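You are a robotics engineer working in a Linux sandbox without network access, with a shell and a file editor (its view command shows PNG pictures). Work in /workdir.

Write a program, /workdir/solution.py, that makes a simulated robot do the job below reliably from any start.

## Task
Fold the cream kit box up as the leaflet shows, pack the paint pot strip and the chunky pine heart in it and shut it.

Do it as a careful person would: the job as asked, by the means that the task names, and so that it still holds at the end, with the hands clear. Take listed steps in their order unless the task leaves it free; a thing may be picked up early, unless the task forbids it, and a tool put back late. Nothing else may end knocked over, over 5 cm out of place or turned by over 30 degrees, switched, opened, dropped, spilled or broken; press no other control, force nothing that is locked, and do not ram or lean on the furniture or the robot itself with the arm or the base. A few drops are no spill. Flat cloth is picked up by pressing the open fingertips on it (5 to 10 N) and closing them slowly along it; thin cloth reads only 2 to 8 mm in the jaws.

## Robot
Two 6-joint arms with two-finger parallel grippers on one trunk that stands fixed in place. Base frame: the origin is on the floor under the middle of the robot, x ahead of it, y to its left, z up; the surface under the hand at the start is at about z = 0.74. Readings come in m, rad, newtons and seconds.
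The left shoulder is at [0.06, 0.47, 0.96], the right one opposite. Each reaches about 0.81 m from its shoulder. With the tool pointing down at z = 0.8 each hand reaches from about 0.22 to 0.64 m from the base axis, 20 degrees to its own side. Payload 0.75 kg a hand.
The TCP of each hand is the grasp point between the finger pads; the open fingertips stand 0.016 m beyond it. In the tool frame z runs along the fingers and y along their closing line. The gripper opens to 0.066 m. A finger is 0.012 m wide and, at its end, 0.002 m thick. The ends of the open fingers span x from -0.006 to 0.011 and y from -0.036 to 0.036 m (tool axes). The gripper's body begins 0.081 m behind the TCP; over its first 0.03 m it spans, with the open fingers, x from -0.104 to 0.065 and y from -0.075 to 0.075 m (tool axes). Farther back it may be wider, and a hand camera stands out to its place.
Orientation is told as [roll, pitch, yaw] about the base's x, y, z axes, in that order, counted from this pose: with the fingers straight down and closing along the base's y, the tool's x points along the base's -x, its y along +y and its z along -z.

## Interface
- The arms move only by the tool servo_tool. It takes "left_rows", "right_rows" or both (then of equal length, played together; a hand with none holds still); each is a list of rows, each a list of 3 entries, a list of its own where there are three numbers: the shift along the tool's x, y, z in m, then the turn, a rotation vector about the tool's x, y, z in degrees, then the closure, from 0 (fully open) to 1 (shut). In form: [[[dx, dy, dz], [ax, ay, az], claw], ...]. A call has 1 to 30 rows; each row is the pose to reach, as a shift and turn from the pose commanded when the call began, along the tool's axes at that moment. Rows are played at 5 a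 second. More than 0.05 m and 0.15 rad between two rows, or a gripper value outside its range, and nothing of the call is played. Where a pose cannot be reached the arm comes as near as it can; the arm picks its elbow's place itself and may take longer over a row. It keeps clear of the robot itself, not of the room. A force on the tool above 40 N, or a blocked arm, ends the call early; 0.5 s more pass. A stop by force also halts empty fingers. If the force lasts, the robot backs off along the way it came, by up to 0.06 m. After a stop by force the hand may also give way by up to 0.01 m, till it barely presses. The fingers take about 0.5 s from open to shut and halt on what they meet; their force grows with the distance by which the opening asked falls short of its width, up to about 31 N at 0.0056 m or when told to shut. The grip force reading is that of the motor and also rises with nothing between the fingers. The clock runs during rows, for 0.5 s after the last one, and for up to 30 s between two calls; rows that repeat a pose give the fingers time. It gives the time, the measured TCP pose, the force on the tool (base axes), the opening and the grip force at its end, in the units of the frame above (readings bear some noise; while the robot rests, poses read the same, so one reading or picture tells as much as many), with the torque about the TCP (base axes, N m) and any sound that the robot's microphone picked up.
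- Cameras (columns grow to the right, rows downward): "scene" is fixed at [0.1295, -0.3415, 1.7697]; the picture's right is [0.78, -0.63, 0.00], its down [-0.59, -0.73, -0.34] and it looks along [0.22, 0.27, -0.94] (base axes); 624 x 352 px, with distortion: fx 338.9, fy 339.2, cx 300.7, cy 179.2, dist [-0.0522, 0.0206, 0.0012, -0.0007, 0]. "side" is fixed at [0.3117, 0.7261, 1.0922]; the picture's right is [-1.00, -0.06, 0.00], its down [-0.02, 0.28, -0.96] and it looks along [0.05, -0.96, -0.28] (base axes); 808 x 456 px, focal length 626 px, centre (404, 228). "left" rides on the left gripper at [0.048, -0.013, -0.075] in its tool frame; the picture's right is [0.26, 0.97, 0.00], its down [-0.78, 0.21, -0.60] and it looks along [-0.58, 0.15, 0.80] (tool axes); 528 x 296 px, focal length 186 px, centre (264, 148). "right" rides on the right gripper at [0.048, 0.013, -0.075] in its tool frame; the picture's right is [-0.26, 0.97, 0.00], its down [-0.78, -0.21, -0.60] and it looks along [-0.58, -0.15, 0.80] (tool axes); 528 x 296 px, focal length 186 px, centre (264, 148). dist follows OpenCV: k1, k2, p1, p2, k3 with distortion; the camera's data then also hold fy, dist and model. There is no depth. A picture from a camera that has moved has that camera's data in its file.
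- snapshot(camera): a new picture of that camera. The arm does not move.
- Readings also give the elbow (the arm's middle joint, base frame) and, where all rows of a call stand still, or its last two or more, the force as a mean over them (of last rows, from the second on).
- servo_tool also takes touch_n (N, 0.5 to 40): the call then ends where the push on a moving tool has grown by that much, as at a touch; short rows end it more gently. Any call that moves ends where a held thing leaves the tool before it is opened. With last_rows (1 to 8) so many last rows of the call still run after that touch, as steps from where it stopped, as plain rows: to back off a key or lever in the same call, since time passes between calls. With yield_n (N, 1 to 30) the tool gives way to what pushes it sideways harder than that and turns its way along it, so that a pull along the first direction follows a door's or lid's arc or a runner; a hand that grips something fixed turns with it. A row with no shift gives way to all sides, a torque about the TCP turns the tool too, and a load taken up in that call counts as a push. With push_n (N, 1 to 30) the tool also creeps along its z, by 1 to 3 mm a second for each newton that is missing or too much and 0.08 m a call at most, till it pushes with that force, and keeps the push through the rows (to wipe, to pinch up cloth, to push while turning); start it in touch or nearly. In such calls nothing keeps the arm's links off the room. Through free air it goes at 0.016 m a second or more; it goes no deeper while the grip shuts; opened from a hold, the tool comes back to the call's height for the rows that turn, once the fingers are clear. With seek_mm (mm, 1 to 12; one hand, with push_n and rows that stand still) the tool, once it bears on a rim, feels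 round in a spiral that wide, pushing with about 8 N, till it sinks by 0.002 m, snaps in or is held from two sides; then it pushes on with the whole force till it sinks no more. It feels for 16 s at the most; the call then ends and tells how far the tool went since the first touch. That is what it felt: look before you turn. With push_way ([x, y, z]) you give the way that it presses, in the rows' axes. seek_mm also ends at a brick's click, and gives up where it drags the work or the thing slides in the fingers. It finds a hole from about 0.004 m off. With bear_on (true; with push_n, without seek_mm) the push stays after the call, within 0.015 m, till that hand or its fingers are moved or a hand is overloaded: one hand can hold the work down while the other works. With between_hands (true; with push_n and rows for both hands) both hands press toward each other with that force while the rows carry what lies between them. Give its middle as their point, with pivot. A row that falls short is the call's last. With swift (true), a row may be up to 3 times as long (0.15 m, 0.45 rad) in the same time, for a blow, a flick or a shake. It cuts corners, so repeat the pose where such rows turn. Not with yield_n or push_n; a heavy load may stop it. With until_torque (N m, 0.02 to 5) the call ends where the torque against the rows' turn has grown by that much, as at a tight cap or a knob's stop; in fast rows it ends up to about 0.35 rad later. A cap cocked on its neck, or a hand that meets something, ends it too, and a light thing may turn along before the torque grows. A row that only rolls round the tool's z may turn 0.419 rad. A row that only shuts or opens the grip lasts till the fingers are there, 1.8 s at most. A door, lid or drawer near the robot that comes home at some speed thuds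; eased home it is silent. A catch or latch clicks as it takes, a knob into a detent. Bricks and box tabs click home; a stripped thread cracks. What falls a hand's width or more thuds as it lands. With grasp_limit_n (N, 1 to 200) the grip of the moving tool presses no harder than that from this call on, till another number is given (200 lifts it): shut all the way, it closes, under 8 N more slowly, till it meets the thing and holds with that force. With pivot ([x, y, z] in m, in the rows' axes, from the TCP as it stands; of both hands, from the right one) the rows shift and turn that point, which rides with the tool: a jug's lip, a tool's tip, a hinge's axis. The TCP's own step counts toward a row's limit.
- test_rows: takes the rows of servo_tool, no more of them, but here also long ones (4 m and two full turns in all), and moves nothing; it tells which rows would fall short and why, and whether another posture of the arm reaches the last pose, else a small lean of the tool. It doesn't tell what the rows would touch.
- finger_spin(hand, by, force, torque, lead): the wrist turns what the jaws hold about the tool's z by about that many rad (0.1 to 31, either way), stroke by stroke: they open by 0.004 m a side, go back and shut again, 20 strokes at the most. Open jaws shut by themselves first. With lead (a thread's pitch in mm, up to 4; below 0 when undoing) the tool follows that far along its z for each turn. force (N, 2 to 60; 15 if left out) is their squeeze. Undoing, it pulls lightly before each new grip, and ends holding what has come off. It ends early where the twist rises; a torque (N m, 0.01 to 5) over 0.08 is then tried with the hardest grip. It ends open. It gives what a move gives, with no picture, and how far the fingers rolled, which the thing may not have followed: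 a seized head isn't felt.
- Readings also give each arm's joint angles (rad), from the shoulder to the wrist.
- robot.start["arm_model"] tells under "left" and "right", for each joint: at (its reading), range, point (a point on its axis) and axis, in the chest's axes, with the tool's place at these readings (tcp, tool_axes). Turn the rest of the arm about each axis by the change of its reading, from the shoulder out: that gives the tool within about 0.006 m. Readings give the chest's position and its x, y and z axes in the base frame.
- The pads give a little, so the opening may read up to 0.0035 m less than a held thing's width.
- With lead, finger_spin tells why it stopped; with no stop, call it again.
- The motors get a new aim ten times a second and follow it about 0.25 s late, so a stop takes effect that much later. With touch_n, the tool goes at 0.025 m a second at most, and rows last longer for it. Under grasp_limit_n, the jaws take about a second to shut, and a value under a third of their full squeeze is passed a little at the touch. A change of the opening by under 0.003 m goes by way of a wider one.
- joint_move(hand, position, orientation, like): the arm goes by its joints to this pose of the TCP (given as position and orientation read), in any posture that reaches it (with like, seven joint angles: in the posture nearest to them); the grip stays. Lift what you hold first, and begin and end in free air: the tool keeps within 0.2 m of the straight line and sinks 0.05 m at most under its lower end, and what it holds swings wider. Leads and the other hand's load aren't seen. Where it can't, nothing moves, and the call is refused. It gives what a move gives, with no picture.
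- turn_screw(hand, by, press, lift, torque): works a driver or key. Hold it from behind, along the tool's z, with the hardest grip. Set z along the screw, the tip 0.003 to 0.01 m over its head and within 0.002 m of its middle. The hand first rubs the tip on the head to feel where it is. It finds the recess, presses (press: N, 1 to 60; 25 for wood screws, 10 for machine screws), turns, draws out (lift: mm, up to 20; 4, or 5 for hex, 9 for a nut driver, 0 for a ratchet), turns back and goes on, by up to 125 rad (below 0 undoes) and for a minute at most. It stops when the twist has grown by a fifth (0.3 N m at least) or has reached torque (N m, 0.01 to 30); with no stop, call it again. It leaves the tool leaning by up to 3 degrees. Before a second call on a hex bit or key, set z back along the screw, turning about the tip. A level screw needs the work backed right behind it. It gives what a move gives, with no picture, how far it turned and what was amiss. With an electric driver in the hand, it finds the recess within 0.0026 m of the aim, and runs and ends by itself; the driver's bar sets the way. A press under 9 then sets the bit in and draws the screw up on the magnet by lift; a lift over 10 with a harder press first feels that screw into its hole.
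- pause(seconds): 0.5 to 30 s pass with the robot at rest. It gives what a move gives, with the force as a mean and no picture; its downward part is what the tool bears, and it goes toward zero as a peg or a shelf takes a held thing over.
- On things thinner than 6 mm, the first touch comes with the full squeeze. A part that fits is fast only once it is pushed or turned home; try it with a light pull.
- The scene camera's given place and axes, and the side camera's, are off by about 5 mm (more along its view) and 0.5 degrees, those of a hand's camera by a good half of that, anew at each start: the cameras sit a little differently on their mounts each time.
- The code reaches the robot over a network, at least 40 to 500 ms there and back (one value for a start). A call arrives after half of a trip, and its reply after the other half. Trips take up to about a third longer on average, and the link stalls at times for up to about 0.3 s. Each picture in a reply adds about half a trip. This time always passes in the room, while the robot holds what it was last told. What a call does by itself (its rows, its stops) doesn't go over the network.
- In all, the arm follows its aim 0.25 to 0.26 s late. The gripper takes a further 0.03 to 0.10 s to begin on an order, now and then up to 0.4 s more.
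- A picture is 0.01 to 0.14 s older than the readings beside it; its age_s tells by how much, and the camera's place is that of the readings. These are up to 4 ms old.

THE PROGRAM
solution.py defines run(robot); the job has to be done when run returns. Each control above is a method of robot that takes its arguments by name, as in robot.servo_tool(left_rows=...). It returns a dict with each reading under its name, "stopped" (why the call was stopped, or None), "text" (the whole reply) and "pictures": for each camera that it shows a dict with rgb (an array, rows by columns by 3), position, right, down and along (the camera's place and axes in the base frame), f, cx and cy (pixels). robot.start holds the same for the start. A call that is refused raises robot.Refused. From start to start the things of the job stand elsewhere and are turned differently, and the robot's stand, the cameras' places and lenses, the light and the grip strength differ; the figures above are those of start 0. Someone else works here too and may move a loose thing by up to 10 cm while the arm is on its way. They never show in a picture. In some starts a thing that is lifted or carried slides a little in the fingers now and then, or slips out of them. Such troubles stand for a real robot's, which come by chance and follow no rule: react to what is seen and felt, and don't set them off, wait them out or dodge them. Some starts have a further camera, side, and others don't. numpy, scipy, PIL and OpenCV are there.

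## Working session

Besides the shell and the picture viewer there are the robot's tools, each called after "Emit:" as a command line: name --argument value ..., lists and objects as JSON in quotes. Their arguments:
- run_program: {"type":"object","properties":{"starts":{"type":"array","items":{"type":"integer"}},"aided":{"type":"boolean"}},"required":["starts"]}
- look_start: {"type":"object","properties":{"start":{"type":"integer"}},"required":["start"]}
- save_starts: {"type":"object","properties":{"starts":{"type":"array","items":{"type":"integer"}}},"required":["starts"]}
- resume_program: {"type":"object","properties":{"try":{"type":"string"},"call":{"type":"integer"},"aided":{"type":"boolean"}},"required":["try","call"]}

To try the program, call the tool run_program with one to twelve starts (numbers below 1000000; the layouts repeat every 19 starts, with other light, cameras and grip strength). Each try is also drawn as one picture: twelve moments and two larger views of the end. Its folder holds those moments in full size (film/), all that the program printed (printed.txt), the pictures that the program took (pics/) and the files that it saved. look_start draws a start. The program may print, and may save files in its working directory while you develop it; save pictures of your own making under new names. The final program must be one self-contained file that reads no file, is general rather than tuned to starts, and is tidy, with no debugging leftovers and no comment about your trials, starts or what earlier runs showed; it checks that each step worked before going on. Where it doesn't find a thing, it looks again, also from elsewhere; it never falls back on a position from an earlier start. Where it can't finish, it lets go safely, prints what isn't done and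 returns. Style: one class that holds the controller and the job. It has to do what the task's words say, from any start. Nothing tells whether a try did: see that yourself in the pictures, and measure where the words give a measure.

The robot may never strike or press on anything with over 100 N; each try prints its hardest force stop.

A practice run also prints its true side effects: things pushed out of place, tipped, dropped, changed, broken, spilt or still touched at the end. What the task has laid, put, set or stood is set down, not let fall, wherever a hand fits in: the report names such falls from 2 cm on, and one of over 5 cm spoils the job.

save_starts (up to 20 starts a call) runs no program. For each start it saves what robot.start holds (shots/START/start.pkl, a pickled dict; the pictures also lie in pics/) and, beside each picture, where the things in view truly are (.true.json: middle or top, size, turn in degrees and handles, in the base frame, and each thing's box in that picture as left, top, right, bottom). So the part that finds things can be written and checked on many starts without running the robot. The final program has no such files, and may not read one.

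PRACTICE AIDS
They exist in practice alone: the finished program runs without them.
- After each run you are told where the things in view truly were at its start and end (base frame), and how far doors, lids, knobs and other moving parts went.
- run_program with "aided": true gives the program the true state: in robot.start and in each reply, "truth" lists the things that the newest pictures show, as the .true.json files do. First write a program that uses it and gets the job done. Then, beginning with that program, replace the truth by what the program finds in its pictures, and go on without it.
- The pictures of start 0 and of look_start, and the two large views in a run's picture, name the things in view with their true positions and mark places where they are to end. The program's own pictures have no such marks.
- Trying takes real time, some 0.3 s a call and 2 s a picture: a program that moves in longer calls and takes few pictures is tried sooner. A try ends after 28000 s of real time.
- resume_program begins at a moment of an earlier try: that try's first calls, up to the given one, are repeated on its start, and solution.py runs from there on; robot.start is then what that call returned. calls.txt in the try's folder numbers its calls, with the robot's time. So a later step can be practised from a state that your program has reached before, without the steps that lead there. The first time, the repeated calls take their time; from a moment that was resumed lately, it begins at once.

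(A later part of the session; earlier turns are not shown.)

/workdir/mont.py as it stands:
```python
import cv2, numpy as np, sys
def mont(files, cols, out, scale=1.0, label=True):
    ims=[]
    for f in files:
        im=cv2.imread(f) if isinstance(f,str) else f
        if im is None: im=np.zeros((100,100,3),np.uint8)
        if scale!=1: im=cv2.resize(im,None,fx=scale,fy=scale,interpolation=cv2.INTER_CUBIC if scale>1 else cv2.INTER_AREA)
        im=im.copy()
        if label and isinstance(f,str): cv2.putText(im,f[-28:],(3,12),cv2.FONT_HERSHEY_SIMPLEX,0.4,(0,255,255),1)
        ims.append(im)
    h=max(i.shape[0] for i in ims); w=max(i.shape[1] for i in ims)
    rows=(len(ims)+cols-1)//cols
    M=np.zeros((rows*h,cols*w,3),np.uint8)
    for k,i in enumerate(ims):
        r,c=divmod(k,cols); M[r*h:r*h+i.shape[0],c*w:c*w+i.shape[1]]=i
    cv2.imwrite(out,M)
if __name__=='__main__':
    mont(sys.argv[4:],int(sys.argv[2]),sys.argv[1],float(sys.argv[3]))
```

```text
truly, at the start (base frame, m): cream kit box middle [0.416, -0.164, 0.741], turned 164.0 degrees; paint pot strip middle [0.528, 0.185, 0.752], turned 98.0 degrees; cream kit box inside top [0.416, -0.166, 0.742], turned 164.0 degrees; chunky pine heart middle [0.292, 0.105, 0.75], turned 92.0 degrees; cream kit box left back ear middle [0.486, -0.294, 0.741], turned to 0.0 degrees (shut 90.0, open 0.0); cream kit box left lid wing middle [0.447, -0.394, 0.741], turned to 0.0 degrees (shut 90.0, open 0.0); cream kit box back wall middle [0.387, -0.267, 0.741], turned to -0.0 degrees (shut 90.0, open 0.0); cream kit box lid middle [0.359, -0.366, 0.741], turned to 0.0 degrees (shut 90.0, open 0.0); cream kit box left side middle [0.515, -0.192, 0.741], turned to -0.0 degrees (shut 90.0, open 0.0); cream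 kit box right front ear middle [0.346, -0.034, 0.741], turned to -0.0 degrees (shut 90.0, open 0.0); cream kit box right back ear middle [0.289, -0.239, 0.741], turned to 0.0 degrees (shut 90.0, open 0.0); cream kit box lid flap middle [0.332, -0.46, 0.741], turned to 0.0 degrees (shut 90.0, open 0.0); cream kit box inner wall middle [0.461, -0.006, 0.741], turned to -0.0 degrees (shut 90.0, open 0.0); cream kit box right lid wing middle [0.269, -0.344, 0.741], turned to 0.0 degrees (shut 90.0, open 0.0); cream kit box wall top middle [0.453, -0.033, 0.741], turned to -0.0 degrees (shut 90.0, open 0.0); cream kit box front wall middle [0.445, -0.061, 0.741], turned to -0.0 degrees (shut 90.0, open 0.0)
truly, at the end (base frame, m): cream kit box middle [0.341, -0.022, 0.741], turned 179.0 degrees; paint pot strip middle [0.338, -0.052, 0.754], turned -2.0 degrees; cream kit box inside top [0.341, -0.023, 0.742], turned 179.0 degrees; chunky pine heart middle [0.334, -0.001, 0.752], turned -137.0 degrees; cream kit box back wall middle [0.339, -0.104, 0.768], turned to 87.7 degrees (shut 90.0, open 0.0); cream kit box right back ear middle [0.292, -0.099, 0.768], turned to 89.5 degrees (shut 90.0, open 0.0); cream kit box left back ear middle [0.387, -0.101, 0.768], turned to 89.5 degrees (shut 90.0, open 0.0); blue sock middle [0.599, 0.44, 0.744], its own corners (two of the hem, then the upper outer ends) [[0.458, 0.477, 0.745], [0.591, 0.374, 0.745], [0.751, 0.447, 0.746], [0.724, 0.497, 0.747]], the middle of its top edge [0.571, 0.445, 0.741], 100% lying open; cream kit box wall top middle [0.343, 0.056, 0.794], turned to 93.0 degrees (shut 90.0, open 0.0); blue sock middle [0.599, 0.345, 0.744], its own corners (two of the hem, then the upper outer ends) [[0.458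, 0.382, 0.745], [0.591, 0.279, 0.745], [0.751, 0.352, 0.746], [0.724, 0.402, 0.747]], the middle of its top edge [0.571, 0.35, 0.741], 100% lying open; cream kit box right front ear middle [0.296, 0.057, 0.768], turned to 89.6 degrees (shut 90.0, open 0.0); cream kit box front wall middle [0.343, 0.059, 0.768], turned to 89.5 degrees (shut 90.0, open 0.0); cream kit box inner wall middle [0.343, 0.053, 0.768], turned to 86.2 degrees (shut 90.0, open 0.0); cream kit box lid flap middle [0.343, 0.049, 0.769], turned to 86.3 degrees (shut 90.0, open 0.0); cream kit box left front ear middle [0.39, 0.055, 0.768], turned to 89.6 degrees (shut 90.0, open 0.0); cream kit box lid middle [0.341, -0.028, 0.792], turned to 93.5 degrees (shut 90.0, open 0.0)
truly, parts that move: cream kit box left back ear turns from 90 (shut) to 0 (open) degrees: 0 at the start, -27.7 to 163.3 on the way, 89.5 at the end; cream kit box left lid wing turns from 90 (shut) to 0 (open) degrees: 0 at the start, 0 to 156.5 on the way, 89.5 at the end; cream kit box back wall turns from 90 (shut) to 0 (open) degrees: -0 at the start, -4.5 to 88.4 on the way, 87.7 at the end; cream kit box lid turns from 90 (shut) to 0 (open) degrees: 0 at the start, -0.7 to 104.1 on the way, 93.5 at the end; cream kit box left side turns from 90 (shut) to 0 (open) degrees: -0 at the start, -0 to 147.6 on the way, 89.6 at the end; cream kit box right front ear turns from 90 (shut) to 0 (open) degrees: -0 at the start, -32.7 to 162.4 on the way, 89.6 at the end; cream kit box right back ear turns from 90 (shut) to 0 (open) degrees: 0 at the start, -32.6 to 162.9 on the way, 89.5 at the end; cream kit box lid flap turns from 90 (shut) to 0 (open) degrees: 0 at the start, -25.5 to 125.7 on the way, 86.3 at the end

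start 218: the program ran to its end; ended at 1120 s after 623 calls; force stops 1, the hardest at 46 N; side effects: none; picture: runs/104_start218/film.png
truly, at the start (base frame, m): cream kit box middle [0.316, -0.032, 0.741], turned 169.0 degrees; paint pot strip middle [0.411, 0.262, 0.752], turned -72.0 degrees; cream kit box inside top [0.316, -0.033, 0.742], turned 169.0 degrees; chunky pine heart middle [0.313, 0.252, 0.75], turned 165.0 degrees; cream kit box inner wall middle [0.347, 0.13, 0.741], turned to 0.0 degrees (shut 90.0, open 0.0); cream kit box back wall middle [0.296, -0.137, 0.741], turned to -0.0 degrees (shut 90.0, open 0.0); cream kit box right side middle [0.215, -0.013, 0.741], turned to -0.0 degrees (shut 90.0, open 0.0); blue sock middle [0.549, 0.345, 0.744], its own corners (two of the hem, then the upper outer ends) [[0.408, 0.383, 0.745], [0.541, 0.28, 0.745], [0.701, 0.352, 0.746], [0.674, 0.403, 0.747]], the middle of its top edge [0.521, 0.35, 0.741], 100% lying open; cream kit box right back ear middle [0.196, -0.118, 0.741], turned to 0.0 degrees (shut 90.0, open 0.0); cream kit box wall top middle [0.341, 0.102, 0.741], turned to -0.0 degrees (shut 90.0, open 0.0); cream kit box left side middle [0.417, -0.051, 0.741], turned to -0.0 degrees (shut 90.0, open 0.0); cream kit box front wall middle [0.336, 0.073, 0.741], turned to -0.0 degrees (shut 90.0, open 0.0); cream kit box left back ear middle [0.397, -0.156, 0.741], turned to 0.0 degrees (shut 90.0, open 0.0); blue sock middle [0.549, 0.44, 0.744], its own corners (two of the hem, then the upper outer ends) [[0.408, 0.478, 0.745], [0.541, 0.375, 0.745], [0.701, 0.447, 0.746], [0.674, 0.498, 0.747]], the middle of its top edge [0.52, 0.445, 0.741], 100% lying open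; cream kit box lid middle [0.277, -0.238, 0.741], turned to 0.0 degrees (shut 90.0, open 0.0); cream kit box left front ear middle [0.437, 0.054, 0.741], turned to -0.0 degrees (shut 90.0, open 0.0)
truly, at the end (base frame, m): cream kit box middle [0.347, -0.01, 0.741], turned 180.0 degrees; cream kit box inside top [0.347, -0.011, 0.742], turned 180.0 degrees; blue sock middle [0.549, 0.44, 0.744], its own corners (two of the hem, then the upper outer ends) [[0.408, 0.478, 0.745], [0.541, 0.375, 0.745], [0.701, 0.447, 0.746], [0.674, 0.498, 0.747]], the middle of its top edge [0.52, 0.445, 0.741], 100% lying open; blue sock middle [0.549, 0.345, 0.744], its own corners (two of the hem, then the upper outer ends) [[0.408, 0.383, 0.745], [0.541, 0.28, 0.745], [0.701, 0.352, 0.746], [0.674, 0.403, 0.747]], the middle of its top edge [0.521, 0.35, 0.741], 100% lying open; cream kit box back wall middle [0.347, -0.091, 0.768], turned to 87.7 degrees (shut 90.0, open 0.0); cream kit box left back ear middle [0.395, -0.088, 0.768], turned to 89.5 degrees (shut 90.0, open 0.0); cream kit box wall top middle [0.348, 0.068, 0.794], turned to 92.8 degrees (shut 90.0, open 0.0); tea towel middle [0.557, -0.6, 0.761], its own corners [[0.671, -0.511, 0.754], [0.668, -0.597, 0.75], [0.461, -0.692, 0.741], [0.588, -0.559, 0.786]], 21% lying open; cream kit box front wall middle [0.348, 0.071, 0.768], turned to 89.5 degrees (shut 90.0, open 0.0); cream kit box inner wall middle [0.348, 0.065, 0.768], turned to 86.4 degrees (shut 90.0, open 0.0); cream kit box lid flap middle [0.348, 0.061, 0.769], turned to 86.3 degrees (shut 90.0, open 0.0); kit box leaflet middle [0.659, -0.244, 0.873], turned -84.0 degrees; cream kit box left front ear middle [0.395, 0.068, 0.768], turned to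 89.6 degrees (shut 90.0, open 0.0); cream kit box lid middle [0.347, -0.016, 0.792], turned to 93.5 degrees (shut 90.0, open 0.0)
truly, parts that move: cream kit box inner wall turns from 90 (shut) to 0 (open) degrees: 0 at the start, -0.2 to 142.6 on the way, 86.4 at the end; cream kit box back wall turns from 90 (shut) to 0 (open) degrees: -0 at the start, -6.4 to 87.8 on the way, 87.7 at the end; cream kit box right side turns from 90 (shut) to 0 (open) degrees: -0 at the start, -0 to 151.6 on the way, 89.8 at the end; cream kit box right back ear turns from 90 (shut) to 0 (open) degrees: 0 at the start, -42.6 to 162.2 on the way, 89.5 at the end; cream kit box wall top turns from 90 (shut) to 0 (open) degrees: -0 at the start, -0.1 to 95.3 on the way, 92.8 at the end; cream kit box left side turns from 90 (shut) to 0 (open) degrees: -0 at the start, -0 to 149.6 on the way, 89.6 at the end; cream kit box front wall turns from 90 (shut) to 0 (open) degrees: -0 at the start, -0.3 to 90.6 on the way, 89.5 at the end; cream kit box left back ear turns from 90 (shut) to 0 (open) degrees: 0 at the start, -32.8 to 162.4 on the way, 89.5 at the end

start 231: the program ran to its end; ended at 1064 s after 613 calls; force stops 1, the hardest at 40 N; side effects: none; picture: runs/104_start231/film.png
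truly, at the start (base frame, m): cream kit box middle [0.311, -0.225, 0.741], turned 156.0 degrees; paint pot strip middle [0.315, 0.099, 0.752], turned -149.0 degrees; cream kit box inside top [0.31, -0.227, 0.742], turned 156.0 degrees; chunky pine heart middle [0.576, -0.069, 0.75], turned -84.0 degrees; cream kit box left back ear middle [0.361, -0.364, 0.741], turned to 0.0 degrees (shut 90.0, open 0.0); cream kit box left lid wing middle [0.309, -0.458, 0.741], turned to 0.0 degrees (shut 90.0, open 0.0); cream kit box inner wall middle [0.377, -0.075, 0.741], turned to -0.0 degrees (shut 90.0, open 0.0); cream kit box back wall middle [0.267, -0.323, 0.741], turned to -0.0 degrees (shut 90.0, open 0.0); cream kit box left side middle [0.404, -0.267, 0.741], turned to -0.0 degrees (shut 90.0, open 0.0); cream kit box lid middle [0.226, -0.417, 0.741], turned to 0.0 degrees (shut 90.0, open 0.0); cream kit box wall top middle [0.366, -0.101, 0.741], turned to -0.0 degrees (shut 90.0, open 0.0); cream kit box right front ear middle [0.26, -0.086, 0.741], turned to -0.0 degrees (shut 90.0, open 0.0); cream kit box front wall middle [0.354, -0.127, 0.741], turned to -0.0 degrees (shut 90.0, open 0.0); kit box leaflet middle [0.643, -0.439, 0.873], turned -72.0 degrees; cream kit box lid flap middle [0.186, -0.507, 0.741], turned to 0.0 degrees (shut 90.0, open 0.0); cream kit box left front ear middle [0.448, -0.169, 0.741], turned to -0.0 degrees (shut 90.0, open 0.0)
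truly, at the end (base frame, m): cream kit box middle [0.34, -0.024, 0.741], turned 178.0 degrees; paint pot strip middle [0.323, 0.321, 0.752], turned 1.0 degrees; cream kit box inside top [0.34, -0.025, 0.742], turned 178.0 degrees; chunky pine heart middle [0.505, 0.309, 0.75], turned -91.0 degrees; cream kit box lid flap middle [0.328, -0.331, 0.741], turned to 0.0 degrees (shut 90.0, open 0.0); cream kit box lid middle [0.332, -0.233, 0.741], turned to -0.0 degrees (shut 90.0, open 0.0); cream kit box right lid wing middle [0.239, -0.233, 0.742], turned to 0.7 degrees (shut 90.0, open 0.0); cream kit box left lid wing middle [0.424, -0.24, 0.741], turned to 0.6 degrees (shut 90.0, open 0.0); cream kit box inner wall middle [0.346, 0.132, 0.761], turned to 51.2 degrees (shut 90.0, open 0.0); cream kit box back wall middle [0.336, -0.131, 0.741], turned to 0.0 degrees (shut 90.0, open 0.0); cream kit box right back ear middle [0.289, -0.099, 0.768], turned to 90.4 degrees (shut 90.0, open 0.0); kit box leaflet middle [0.644, -0.439, 0.873], turned -73.0 degrees; cream kit box wall top middle [0.346, 0.112, 0.741], turned to -1.0 degrees (shut 90.0, open 0.0); cream kit box left back ear middle [0.385, -0.102, 0.768], turned to 91.7 degrees (shut 90.0, open 0.0); blue sock middle [0.549, 0.24, 0.744], its own corners (two of the hem, then the upper outer ends) [[0.408, 0.277, 0.745], [0.541, 0.174, 0.745], [0.701, 0.247, 0.746], [0.674, 0.297, 0.747]], the middle of its top edge [0.521, 0.245, 0.741], 100% lying open; cream kit box front wall middle [0.344, 0.083, 0.741], turned to 0.2 degrees (shut 90.0, open 0.0)
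truly, parts that move: cream kit box left back ear turns from 90 (shut) to 0 (open) degrees: 0 at the start, -32.4 to 163.7 on the way, 91.7 at the end; cream kit box left lid wing turns from 90 (shut) to 0 (open) degrees: 0 at the start, 0 to 0.7 on the way, 0.6 at the end; cream kit box inner wall turns from 90 (shut) to 0 (open) degrees: -0 at the start, -0.1 to 115.7 on the way, 51.2 at the end; cream kit box back wall turns from 90 (shut) to 0 (open) degrees: -0 at the start, -1.2 to 1.4 on the way, 0 at the end; cream kit box left side turns from 90 (shut) to 0 (open) degrees: -0 at the start, -0 to 149.4 on the way, 88.6 at the end; cream kit box lid turns from 90 (shut) to 0 (open) degrees: 0 at the start, -0.3 to 1 on the way, -0 at the end; cream kit box wall top turns from 90 (shut) to 0 (open) degrees: -0 at the start, -1.2 to 9.8 on the way, -1 at the end; cream kit box right front ear turns from 90 (shut) to 0 (open) degrees: -0 at the start, -27.7 to 161.3 on the way, 90.3 at the end
Not done, because the fingers missed the inner wall: rolling the front wall over; folding the lid, its wings and its flap; packing the strip and the heart; shutting the lid

start 233: the program ran to its end; ended at 1149 s after 612 calls; force stops 1, the hardest at 40 N; side effects: none; picture: runs/104_start233/film.png
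truly, at the start (base frame, m): cream kit box middle [0.429, -0.069, 0.741], turned 171.0 degrees; paint pot strip middle [0.433, 0.204, 0.752], turned -4.0 degrees; cream kit box inside top [0.428, -0.07, 0.742], turned 171.0 degrees; chunky pine heart middle [0.299, 0.145, 0.75], turned -172.0 degrees; cream kit box inner wall middle [0.454, 0.094, 0.741], turned to -0.0 degrees (shut 90.0, open 0.0); cream kit box right front ear middle [0.344, 0.053, 0.741], turned to -0.0 degrees (shut 90.0, open 0.0); cream kit box wall top middle [0.45, 0.066, 0.741], turned to -0.0 degrees (shut 90.0, open 0.0); cream kit box right back ear middle [0.311, -0.158, 0.741], turned to 0.0 degrees (shut 90.0, open 0.0); cream kit box right side middle [0.327, -0.053, 0.741], turned to -0.0 degrees (shut 90.0, open 0.0); cream kit box front wall middle [0.445, 0.037, 0.741], turned to -0.0 degrees (shut 90.0, open 0.0); cream kit box back wall middle [0.412, -0.175, 0.741], turned to -0.0 degrees (shut 90.0, open 0.0); cream kit box right lid wing middle [0.304, -0.265, 0.741], turned to 0.0 degrees (shut 90.0, open 0.0); cream kit box lid middle [0.396, -0.276, 0.741], turned to 0.0 degrees (shut 90.0, open 0.0); cream kit box left front ear middle [0.546, 0.021, 0.741], turned to -0.0 degrees (shut 90.0, open 0.0); blue sock middle [0.649, 0.295, 0.744], its own corners (two of the hem, then the upper outer ends) [[0.508, 0.332, 0.745], [0.641, 0.229, 0.745], [0.801, 0.302, 0.746], [0.774, 0.352, 0.747]], the middle of its top edge [0.621, 0.3, 0.741], 100% lying open; cream kit box left back ear middle [0.513, -0.19, 0.741], turned to 0.0 degrees (shut 90.0, open 0.0)
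truly, at the end (base frame, m): cream kit box middle [0.349, -0.018, 0.741], turned 175.0 degrees; paint pot strip middle [0.34, -0.048, 0.754], turned -4.0 degrees; cream kit box inside top [0.349, -0.019, 0.742], turned 175.0 degrees; chunky pine heart middle [0.338, 0.0, 0.752], turned -138.0 degrees; cream kit box back wall middle [0.342, -0.099, 0.768], turned to 87.7 degrees (shut 90.0, open 0.0); cream kit box right back ear middle [0.295, -0.092, 0.768], turned to 89.5 degrees (shut 90.0, open 0.0); cream kit box left back ear middle [0.39, -0.1, 0.768], turned to 89.5 degrees (shut 90.0, open 0.0); cream kit box wall top middle [0.355, 0.06, 0.794], turned to 93.2 degrees (shut 90.0, open 0.0); cream kit box right front ear middle [0.308, 0.063, 0.768], turned to 89.6 degrees (shut 90.0, open 0.0); cream kit box front wall middle [0.355, 0.063, 0.768], turned to 89.5 degrees (shut 90.0, open 0.0); cream kit box inner wall middle [0.355, 0.056, 0.768], turned to 86.0 degrees (shut 90.0, open 0.0); cream kit box lid flap middle [0.354, 0.052, 0.768], turned to 86.2 degrees (shut 90.0, open 0.0); cream kit box left front ear middle [0.402, 0.056, 0.768], turned to 89.6 degrees (shut 90.0, open 0.0); cream kit box lid middle [0.348, -0.024, 0.792], turned to 93.6 degrees (shut 90.0, open 0.0); blue sock middle [0.649, 0.39, 0.744], its own corners (two of the hem, then the upper outer ends) [[0.508, 0.427, 0.745], [0.641, 0.324, 0.745], [0.801, 0.397, 0.746], [0.774, 0.447, 0.747]], the middle of its top edge [0.621, 0.395, 0.741], 100% lying open
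truly, parts that move: cream kit box inner wall turns from 90 (shut) to 0 (open) degrees: -0 at the start, -0 to 133.6 on the way, 86 at the end; cream kit box right front ear turns from 90 (shut) to 0 (open) degrees: -0 at the start, -27.7 to 163 on the way, 89.6 at the end; cream kit box wall top turns from 90 (shut) to 0 (open) degrees: -0 at the start, -0.5 to 95.1 on the way, 93.2 at the end; cream kit box right back ear turns from 90 (shut) to 0 (open) degrees: 0 at the start, -27.7 to 161.4 on the way, 89.5 at the end; cream kit box right side turns from 90 (shut) to 0 (open) degrees: -0 at the start, -0 to 148.1 on the way, 89.6 at the end; cream kit box front wall turns from 90 (shut) to 0 (open) degrees: -0 at the start, -0.2 to 90.5 on the way, 89.5 at the end; cream kit box back wall turns from 90 (shut) to 0 (open) degrees: -0 at the start, -4.9 to 89 on the way, 87.7 at the end; cream kit box right lid wing turns from 90 (shut) to 0 (open) degrees: 0 at the start, 0 to 156.8 on the way, 90.3 at the end

start 235: the program ran to its end; ended at 1281 s after 641 calls; force stops 0; side effects: none; picture: runs/104_start235/film.png
truly, at the start (base frame, m): cream kit box middle [0.417, -0.063, 0.741], turned -165.0 degrees; paint pot strip middle [0.696, 0.164, 0.752], turned -79.0 degrees; cream kit box inside top [0.417, -0.065, 0.742], turned -165.0 degrees; chunky pine heart middle [0.308, 0.175, 0.75], turned -155.0 degrees; cream kit box right side middle [0.318, -0.09, 0.741], turned to -0.0 degrees (shut 90.0, open 0.0); cream kit box right back ear middle [0.346, -0.193, 0.741], turned to 0.0 degrees (shut 90.0, open 0.0); cream kit box back wall middle [0.445, -0.166, 0.741], turned to -0.0 degrees (shut 90.0, open 0.0); cream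 kit box right front ear middle [0.29, 0.013, 0.741], turned to -0.0 degrees (shut 90.0, open 0.0); cream kit box front wall middle [0.389, 0.04, 0.741], turned to -0.0 degrees (shut 90.0, open 0.0); cream kit box right lid wing middle [0.383, -0.293, 0.741], turned to 0.0 degrees (shut 90.0, open 0.0); cream kit box wall top middle [0.381, 0.068, 0.741], turned to -0.0 degrees (shut 90.0, open 0.0); cream kit box left side middle [0.516, -0.036, 0.741], turned to -0.0 degrees (shut 90.0, open 0.0); cream kit box lid middle [0.472, -0.265, 0.741], turned to 0.0 degrees (shut 90.0, open 0.0); cream kit box left back ear middle [0.543, -0.139, 0.741], turned to 0.0 degrees (shut 90.0, open 0.0); cream kit box inner wall middle [0.373, 0.096, 0.741], turned to -0.0 degrees (shut 90.0, open 0.0); cream kit box left front ear middle [0.487, 0.067, 0.741], turned to -0.0 degrees (shut 90.0, open 0.0)
truly, at the end (base frame, m): cream kit box middle [0.34, -0.022, 0.741], turned 179.0 degrees; paint pot strip middle [0.336, -0.049, 0.754], turned 179.0 degrees; cream kit box inside top [0.34, -0.023, 0.742], turned 179.0 degrees; chunky pine heart middle [0.331, 0.0, 0.752], turned -136.0 degrees; cream kit box back wall middle [0.339, -0.103, 0.768], turned to 87.7 degrees (shut 90.0, open 0.0); cream kit box left back ear middle [0.386, -0.101, 0.768], turned to 89.5 degrees (shut 90.0, open 0.0); cream kit box wall top middle [0.342, 0.056, 0.794], turned to 92.9 degrees (shut 90.0, open 0.0); cream kit box front wall middle [0.342, 0.059, 0.768], turned to 89.5 degrees (shut 90.0, open 0.0); cream kit box inner wall middle [0.341, 0.053, 0.768], turned to 86.4 degrees (shut 90.0, open 0.0); cream kit box lid flap middle [0.341, 0.049, 0.768], turned to 86.2 degrees (shut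 90.0, open 0.0); cream kit box left front ear middle [0.389, 0.055, 0.768], turned to 89.6 degrees (shut 90.0, open 0.0); cream kit box lid middle [0.34, -0.028, 0.792], turned to 93.6 degrees (shut 90.0, open 0.0); cream kit box right lid wing middle [0.268, -0.024, 0.771], turned to 89.5 degrees (shut 90.0, open 0.0); blue sock middle [0.649, 0.39, 0.744], its own corners (two of the hem, then the upper outer ends) [[0.508, 0.427, 0.745], [0.641, 0.324, 0.745], [0.801, 0.397, 0.746], [0.774, 0.447, 0.747]], the middle of its top edge [0.621, 0.395, 0.741], 100% lying open; cream kit box right side middle [0.264, -0.02, 0.768], turned to 90.4 degrees (shut 90.0, open 0.0)
truly, parts that move: cream kit box right side turns from 90 (shut) to 0 (open) degrees: -0 at the start, -0 to 152.8 on the way, 90.4 at the end; cream kit box right back ear turns from 90 (shut) to 0 (open) degrees: 0 at the start, -47.2 to 162.6 on the way, 89.5 at the end; cream kit box back wall turns from 90 (shut) to 0 (open) degrees: -0 at the start, -6.1 to 87.7 on the way, 87.7 at the end; cream kit box right front ear turns from 90 (shut) to 0 (open) degrees: -0 at the start, -47.2 to 162.6 on the way, 89.6 at the end; cream kit box front wall turns from 90 (shut) to 0 (open) degrees: -0 at the start, -0.5 to 90.5 on the way, 89.5 at the end; cream kit box right lid wing turns from 90 (shut) to 0 (open) degrees: 0 at the start, -0.5 to 154.7 on the way, 89.5 at the end; cream kit box wall top turns from 90 (shut) to 0 (open) degrees: -0 at the start, -0.8 to 95.8 on the way, 92.9 at the end; cream kit box left side turns from 90 (shut) to 0 (open) degrees: -0 at the start, -0 to 148.6 on the way, 89.6 at the end

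start 237: the program ran to its end; ended at 1235 s after 654 calls; force stops 0; side effects: none; picture: runs/104_start237/film.png
truly, at the start (base frame, m): cream kit box middle [0.316, -0.032, 0.741], turned 169.0 degrees; paint pot strip middle [0.411, 0.261, 0.752], turned -72.0 degrees; cream kit box inside top [0.316, -0.034, 0.742], turned 169.0 degrees; chunky pine heart middle [0.313, 0.252, 0.75], turned 165.0 degrees; cream kit box left side middle [0.417, -0.051, 0.741], turned to -0.0 degrees (shut 90.0, open 0.0); cream kit box front wall middle [0.336, 0.073, 0.741], turned to -0.0 degrees (shut 90.0, open 0.0); cream kit box left front ear middle [0.437, 0.054, 0.741], turned to -0.0 degrees (shut 90.0, open 0.0); cream kit box wall top middle [0.341, 0.102, 0.741], turned to -0.0 degrees (shut 90.0, open 0.0); cream kit box back wall middle [0.296, -0.137, 0.741], turned to -0.0 degrees (shut 90.0, open 0.0); cream kit box right side middle [0.215, -0.013, 0.741], turned to -0.0 degrees (shut 90.0, open 0.0); cream kit box left back ear middle [0.397, -0.156, 0.741], turned to 0.0 degrees (shut 90.0, open 0.0); cream kit box inner wall middle [0.347, 0.13, 0.741], turned to 0.0 degrees (shut 90.0, open 0.0); cream kit box right front ear middle [0.235, 0.092, 0.741], turned to -0.0 degrees (shut 90.0, open 0.0); cream kit box right back ear middle [0.196, -0.118, 0.741], turned to 0.0 degrees (shut 90.0, open 0.0); cream kit box lid middle [0.277, -0.238, 0.741], turned to 0.0 degrees (shut 90.0, open 0.0); cream kit box left lid wing middle [0.368, -0.259, 0.741], turned to 0.0 degrees (shut 90.0, open 0.0)
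truly, at the end (base frame, m): cream kit box middle [0.347, -0.014, 0.741], turned 178.0 degrees; paint pot strip middle [0.34, -0.044, 0.754], turned -3.0 degrees; cream kit box inside top [0.347, -0.016, 0.742], turned 178.0 degrees; chunky pine heart middle [0.336, 0.007, 0.752], turned -135.0 degrees; blue sock middle [0.549, 0.44, 0.744], its own corners (two of the hem, then the upper outer ends) [[0.408, 0.477, 0.745], [0.541, 0.374, 0.745], [0.701, 0.447, 0.746], [0.674, 0.497, 0.747]], the middle of its top edge [0.521, 0.445, 0.741], 100% lying open; blue sock middle [0.549, 0.345, 0.744], its own corners (two of the hem, then the upper outer ends) [[0.408, 0.382, 0.745], [0.541, 0.279, 0.745], [0.701, 0.352, 0.746], [0.674, 0.402, 0.747]], the middle of its top edge [0.521, 0.35, 0.741], 100% lying open; cream kit box back wall middle [0.344, -0.096, 0.768], turned to 87.7 degrees (shut 90.0, open 0.0); cream kit box left back ear middle [0.391, -0.094, 0.768], turned to 89.5 degrees (shut 90.0, open 0.0); cream kit box wall top middle [0.349, 0.064, 0.794], turned to 93.1 degrees (shut 90.0, open 0.0); tea towel middle [0.557, -0.6, 0.761], its own corners [[0.67, -0.511, 0.754], [0.667, -0.597, 0.75], [0.461, -0.693, 0.741], [0.588, -0.559, 0.786]], 21% lying open; cream kit box front wall middle [0.35, 0.067, 0.768], turned to 89.5 degrees (shut 90.0, open 0.0); kit box leaflet middle [0.659, -0.244, 0.873], turned -84.0 degrees; cream kit box inner wall middle [0.349, 0.061, 0.768], turned to 86.2 degrees (shut 90.0, open 0.0); cream kit box lid flap middle [0.349, 0.057, 0.768], turned to 86.1 degrees (shut 90.0, open 0.0); cream kit box left front ear middle [0.397, 0.062, 0.768], turned to 89.6 degrees (shut 90.0, open 0.0); cream kit box lid middle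 [0.346, -0.02, 0.792], turned to 93.7 degrees (shut 90.0, open 0.0)
truly, parts that move: cream kit box left side turns from 90 (shut) to 0 (open) degrees: -0 at the start, -0 to 150.7 on the way, 89.6 at the end; cream kit box front wall turns from 90 (shut) to 0 (open) degrees: -0 at the start, -1.4 to 90.6 on the way, 89.5 at the end; cream kit box left front ear turns from 90 (shut) to 0 (open) degrees: -0 at the start, -37.8 to 160 on the way, 89.6 at the end; cream kit box wall top turns from 90 (shut) to 0 (open) degrees: -0 at the start, -0.8 to 95.7 on the way, 93.1 at the end; cream kit box back wall turns from 90 (shut) to 0 (open) degrees: -0 at the start, -5.2 to 87.7 on the way, 87.7 at the end; cream kit box right side turns from 90 (shut) to 0 (open) degrees: -0 at the start, -0 to 150.3 on the way, 89.6 at the end; cream kit box left back ear turns from 90 (shut) to 0 (open) degrees: 0 at the start, -37.7 to 163 on the way, 89.5 at the end; cream kit box inner wall turns from 90 (shut) to 0 (open) degrees: 0 at the start, -0.1 to 144.2 on the way, 86.2 at the end

start 241: the program ran to its end; ended at 1092 s after 702 calls; force stops 0; side effects: none; picture: runs/104_start241/film.png
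truly, at the start (base frame, m): cream kit box middle [0.297, -0.171, 0.741], turned -164.0 degrees; paint pot strip middle [0.331, 0.137, 0.752], turned -127.0 degrees; cream kit box inside top [0.297, -0.172, 0.742], turned -164.0 degrees; chunky pine heart middle [0.49, 0.011, 0.75], turned -56.0 degrees; cream kit box left side middle [0.396, -0.143, 0.741], turned to -0.0 degrees (shut 90.0, open 0.0); cream kit box left back ear middle [0.424, -0.246, 0.741], turned to 0.0 degrees (shut 90.0, open 0.0); cream kit box back wall middle [0.326, -0.274, 0.741], turned to -0.0 degrees (shut 90.0, open 0.0); kit box leaflet middle [0.584, -0.302, 0.873], turned -88.0 degrees; cream kit box left front ear middle [0.367, -0.04, 0.741], turned to -0.0 degrees (shut 90.0, open 0.0); cream kit box front wall middle [0.268, -0.068, 0.741], turned to -0.0 degrees (shut 90.0, open 0.0); cream kit box right side middle [0.198, -0.198, 0.741], turned to -0.0 degrees (shut 90.0, open 0.0); cream kit box wall top middle [0.261, -0.039, 0.741], turned to -0.0 degrees (shut 90.0, open 0.0); cream kit box inner wall middle [0.253, -0.012, 0.741], turned to -0.0 degrees (shut 90.0, open 0.0); cream kit box left lid wing middle [0.443, -0.351, 0.741], turned to 0.0 degrees (shut 90.0, open 0.0); cream kit box right back ear middle [0.227, -0.301, 0.741], turned to 0.0 degrees (shut 90.0, open 0.0); cream kit box lid middle [0.353, -0.372, 0.741], turned to 0.0 degrees (shut 90.0, open 0.0)
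truly, at the end (base frame, m): cream kit box middle [0.297, -0.171, 0.741], turned -164.0 degrees; paint pot strip middle [0.33, 0.319, 0.752], turned -92.0 degrees; cream kit box inside top [0.297, -0.172, 0.742], turned -164.0 degrees; chunky pine heart middle [0.348, 0.209, 0.75], turned -91.0 degrees; cream kit box right lid wing middle [0.265, -0.401, 0.741], turned to 0.0 degrees (shut 90.0, open 0.0); cream kit box lid middle [0.353, -0.372, 0.741], turned to 0.0 degrees (shut 90.0, open 0.0); cream kit box lid flap middle [0.379, -0.467, 0.741], turned to 0.0 degrees (shut 90.0, open 0.0); cream kit box right back ear middle [0.227, -0.301, 0.741], turned to 0.0 degrees (shut 90.0, open 0.0); cream kit box back wall middle [0.326, -0.274, 0.741], turned to -0.0 degrees (shut 90.0, open 0.0); cream kit box left lid wing middle [0.443, -0.351, 0.741], turned to 0.0 degrees (shut 90.0, open 0.0); cream kit box left back ear middle [0.424, -0.246, 0.741], turned to 0.0 degrees (shut 90.0, open 0.0); cream kit box right side middle [0.198, -0.198, 0.741], turned to -0.0 degrees (shut 90.0, open 0.0); kit box leaflet middle [0.585, -0.304, 0.873], turned -88.0 degrees; blue sock middle [0.549, 0.34, 0.744], its own corners (two of the hem, then the upper outer ends) [[0.408, 0.378, 0.745], [0.541, 0.275, 0.745], [0.701, 0.347, 0.746], [0.674, 0.398, 0.747]], the middle of its top edge [0.521, 0.345, 0.741], 100% lying open; cream kit box left side middle [0.396, -0.143, 0.741], turned to -0.0 degrees (shut 90.0, open 0.0); blue sock middle [0.549, 0.245, 0.744], its own corners (two of the hem, then the upper outer ends) [[0.408, 0.283, 0.745], [0.541, 0.18, 0.745], [0.701, 0.252, 0.746], [0.674, 0.303, 0.747]], the middle of its top edge [0.521, 0.25, 0.741], 100%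 lying open
truly, parts that move: cream kit box left side turns from 90 (shut) to 0 (open) degrees: -0 at the start, -0 to -0 on the way, -0 at the end; cream kit box left back ear turns from 90 (shut) to 0 (open) degrees: 0 at the start, 0 to 0 on the way, 0 at the end; cream kit box back wall turns from 90 (shut) to 0 (open) degrees: -0 at the start, -0 to -0 on the way, -0 at the end; cream kit box left front ear turns from 90 (shut) to 0 (open) degrees: -0 at the start, -0 to -0 on the way, -0 at the end; cream kit box front wall turns from 90 (shut) to 0 (open) degrees: -0 at the start, -0 to -0 on the way, -0 at the end; cream kit box right side turns from 90 (shut) to 0 (open) degrees: -0 at the start, -0 to -0 on the way, -0 at the end; cream kit box wall top turns from 90 (shut) to 0 (open) degrees: -0 at the start, -0 to -0 on the way, -0 at the end; cream kit box inner wall turns from 90 (shut) to 0 (open) degrees: -0 at the start, -0 to -0 on the way, -0 at the end
Not done, because the pine heart is still in the way: clearing the work place; laying the box out; folding the sides up; folding the ears in; rolling the front wall over; folding the lid, its wings and its flap; packing the strip and the heart; shutting the lid
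```

```bash
cd /workdir; head -3 runs/104_start231/calls.txt | cut -c1-300; for n in 218 231 233; do echo $n; grep -n -i "stop" runs/104_start$n/calls.txt | cut -c1-260; done; ls runs/104_start218/pics/*.png | sort -t/ -k4 -n | tail -16
```

```text
1 0.8 s joint_move
2 1.6 s joint_move
3 5.0 s servo_tool
218
231
233
runs/104_start218/pics/610_left.png
runs/104_start218/pics/618_left.png
runs/104_start218/pics/620_left.png
runs/104_start218/pics/622_left.png
runs/104_start218/pics/624_left.png
runs/104_start218/pics/626_left.png
runs/104_start218/pics/628_left.png
runs/104_start218/pics/630_left.png
runs/104_start218/pics/632_left.png
runs/104_start218/pics/641_left.png
runs/104_start218/pics/645_left.png
runs/104_start218/pics/646_right.png
runs/104_start218/pics/658_left.png
runs/104_start218/pics/672_left.png
runs/104_start218/pics/673_right.png
runs/104_start218/pics/675_left.png
```

View /workdir/runs/104_start241/film.png

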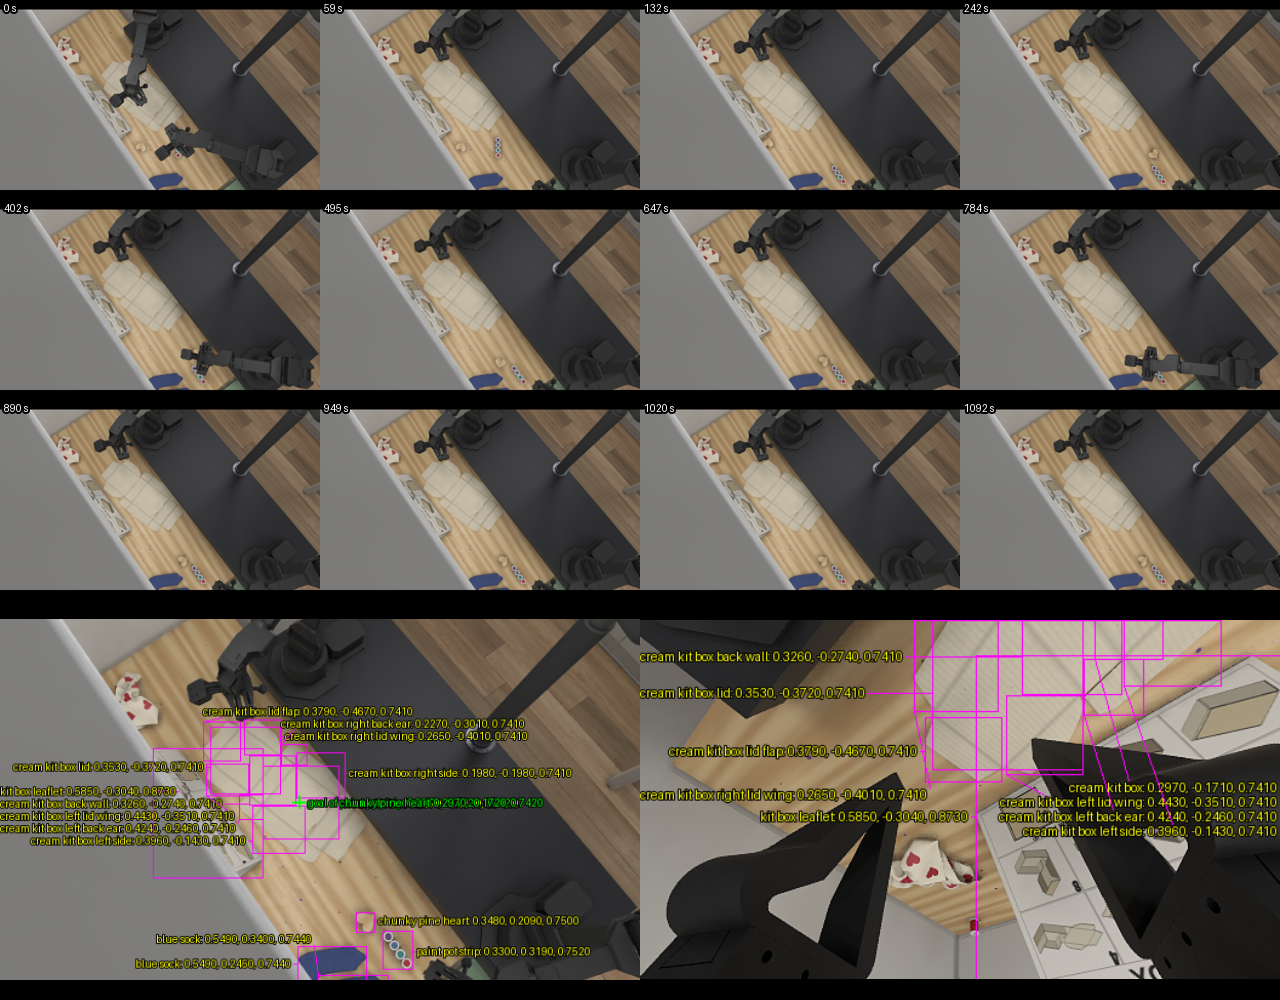

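```bash
cd /workdir && python3 mont.py v/a.png 3 0.8 runs/104_start218/pics/{641,658,675}_left.png $(ls runs/104_start231/pics/*.png | sort -t/ -k4 -n | tail -6); cat runs/104_start231/pics/$(ls runs/104_start231/pics | grep json | sort -n | tail -1) | head -c 600; ls runs/104_start231/pics | grep png | sort -n | tail -50 | tr '\n' ' '
```

```text
{"position": [0.2995, 0.0982, 0.9449], "right": [-0.2142, 0.9768, -0.0015], "down": [0.7938, 0.175, 0.5824], "along": [0.5692, 0.1235, -0.8129], "f": 186.5, "cx": 264.0, "cy": 148.0, "age_s": 0.038}405_right.png 407_right.png 409_right.png 416_right.png 419_right.png 437_right.png 447_right.png 453_right.png 462_right.png 464_right.png 472_right.png 480_left.png 488_left.png 490_left.png 499_left.png 508_left.png 515_left.png 517_left.png 519_left.png 526_left.png 528_left.png 530_left.png 536_left.png 538_left.png 540_left.png 556_left.png 557_right.png 559_left.png 560_right.png 566_left.png 578_left.png 579_right.png 581_left.png 582_right.png 589_left.png 601_left.png 602_right.png 604_left.png 605_right.png 611_left.png 623_left.png 625_right.png 627_left.png 628_right.png 634_left.png 646_left.png 647_right.png 649_left.png 650_right.png 656_left.png 
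```

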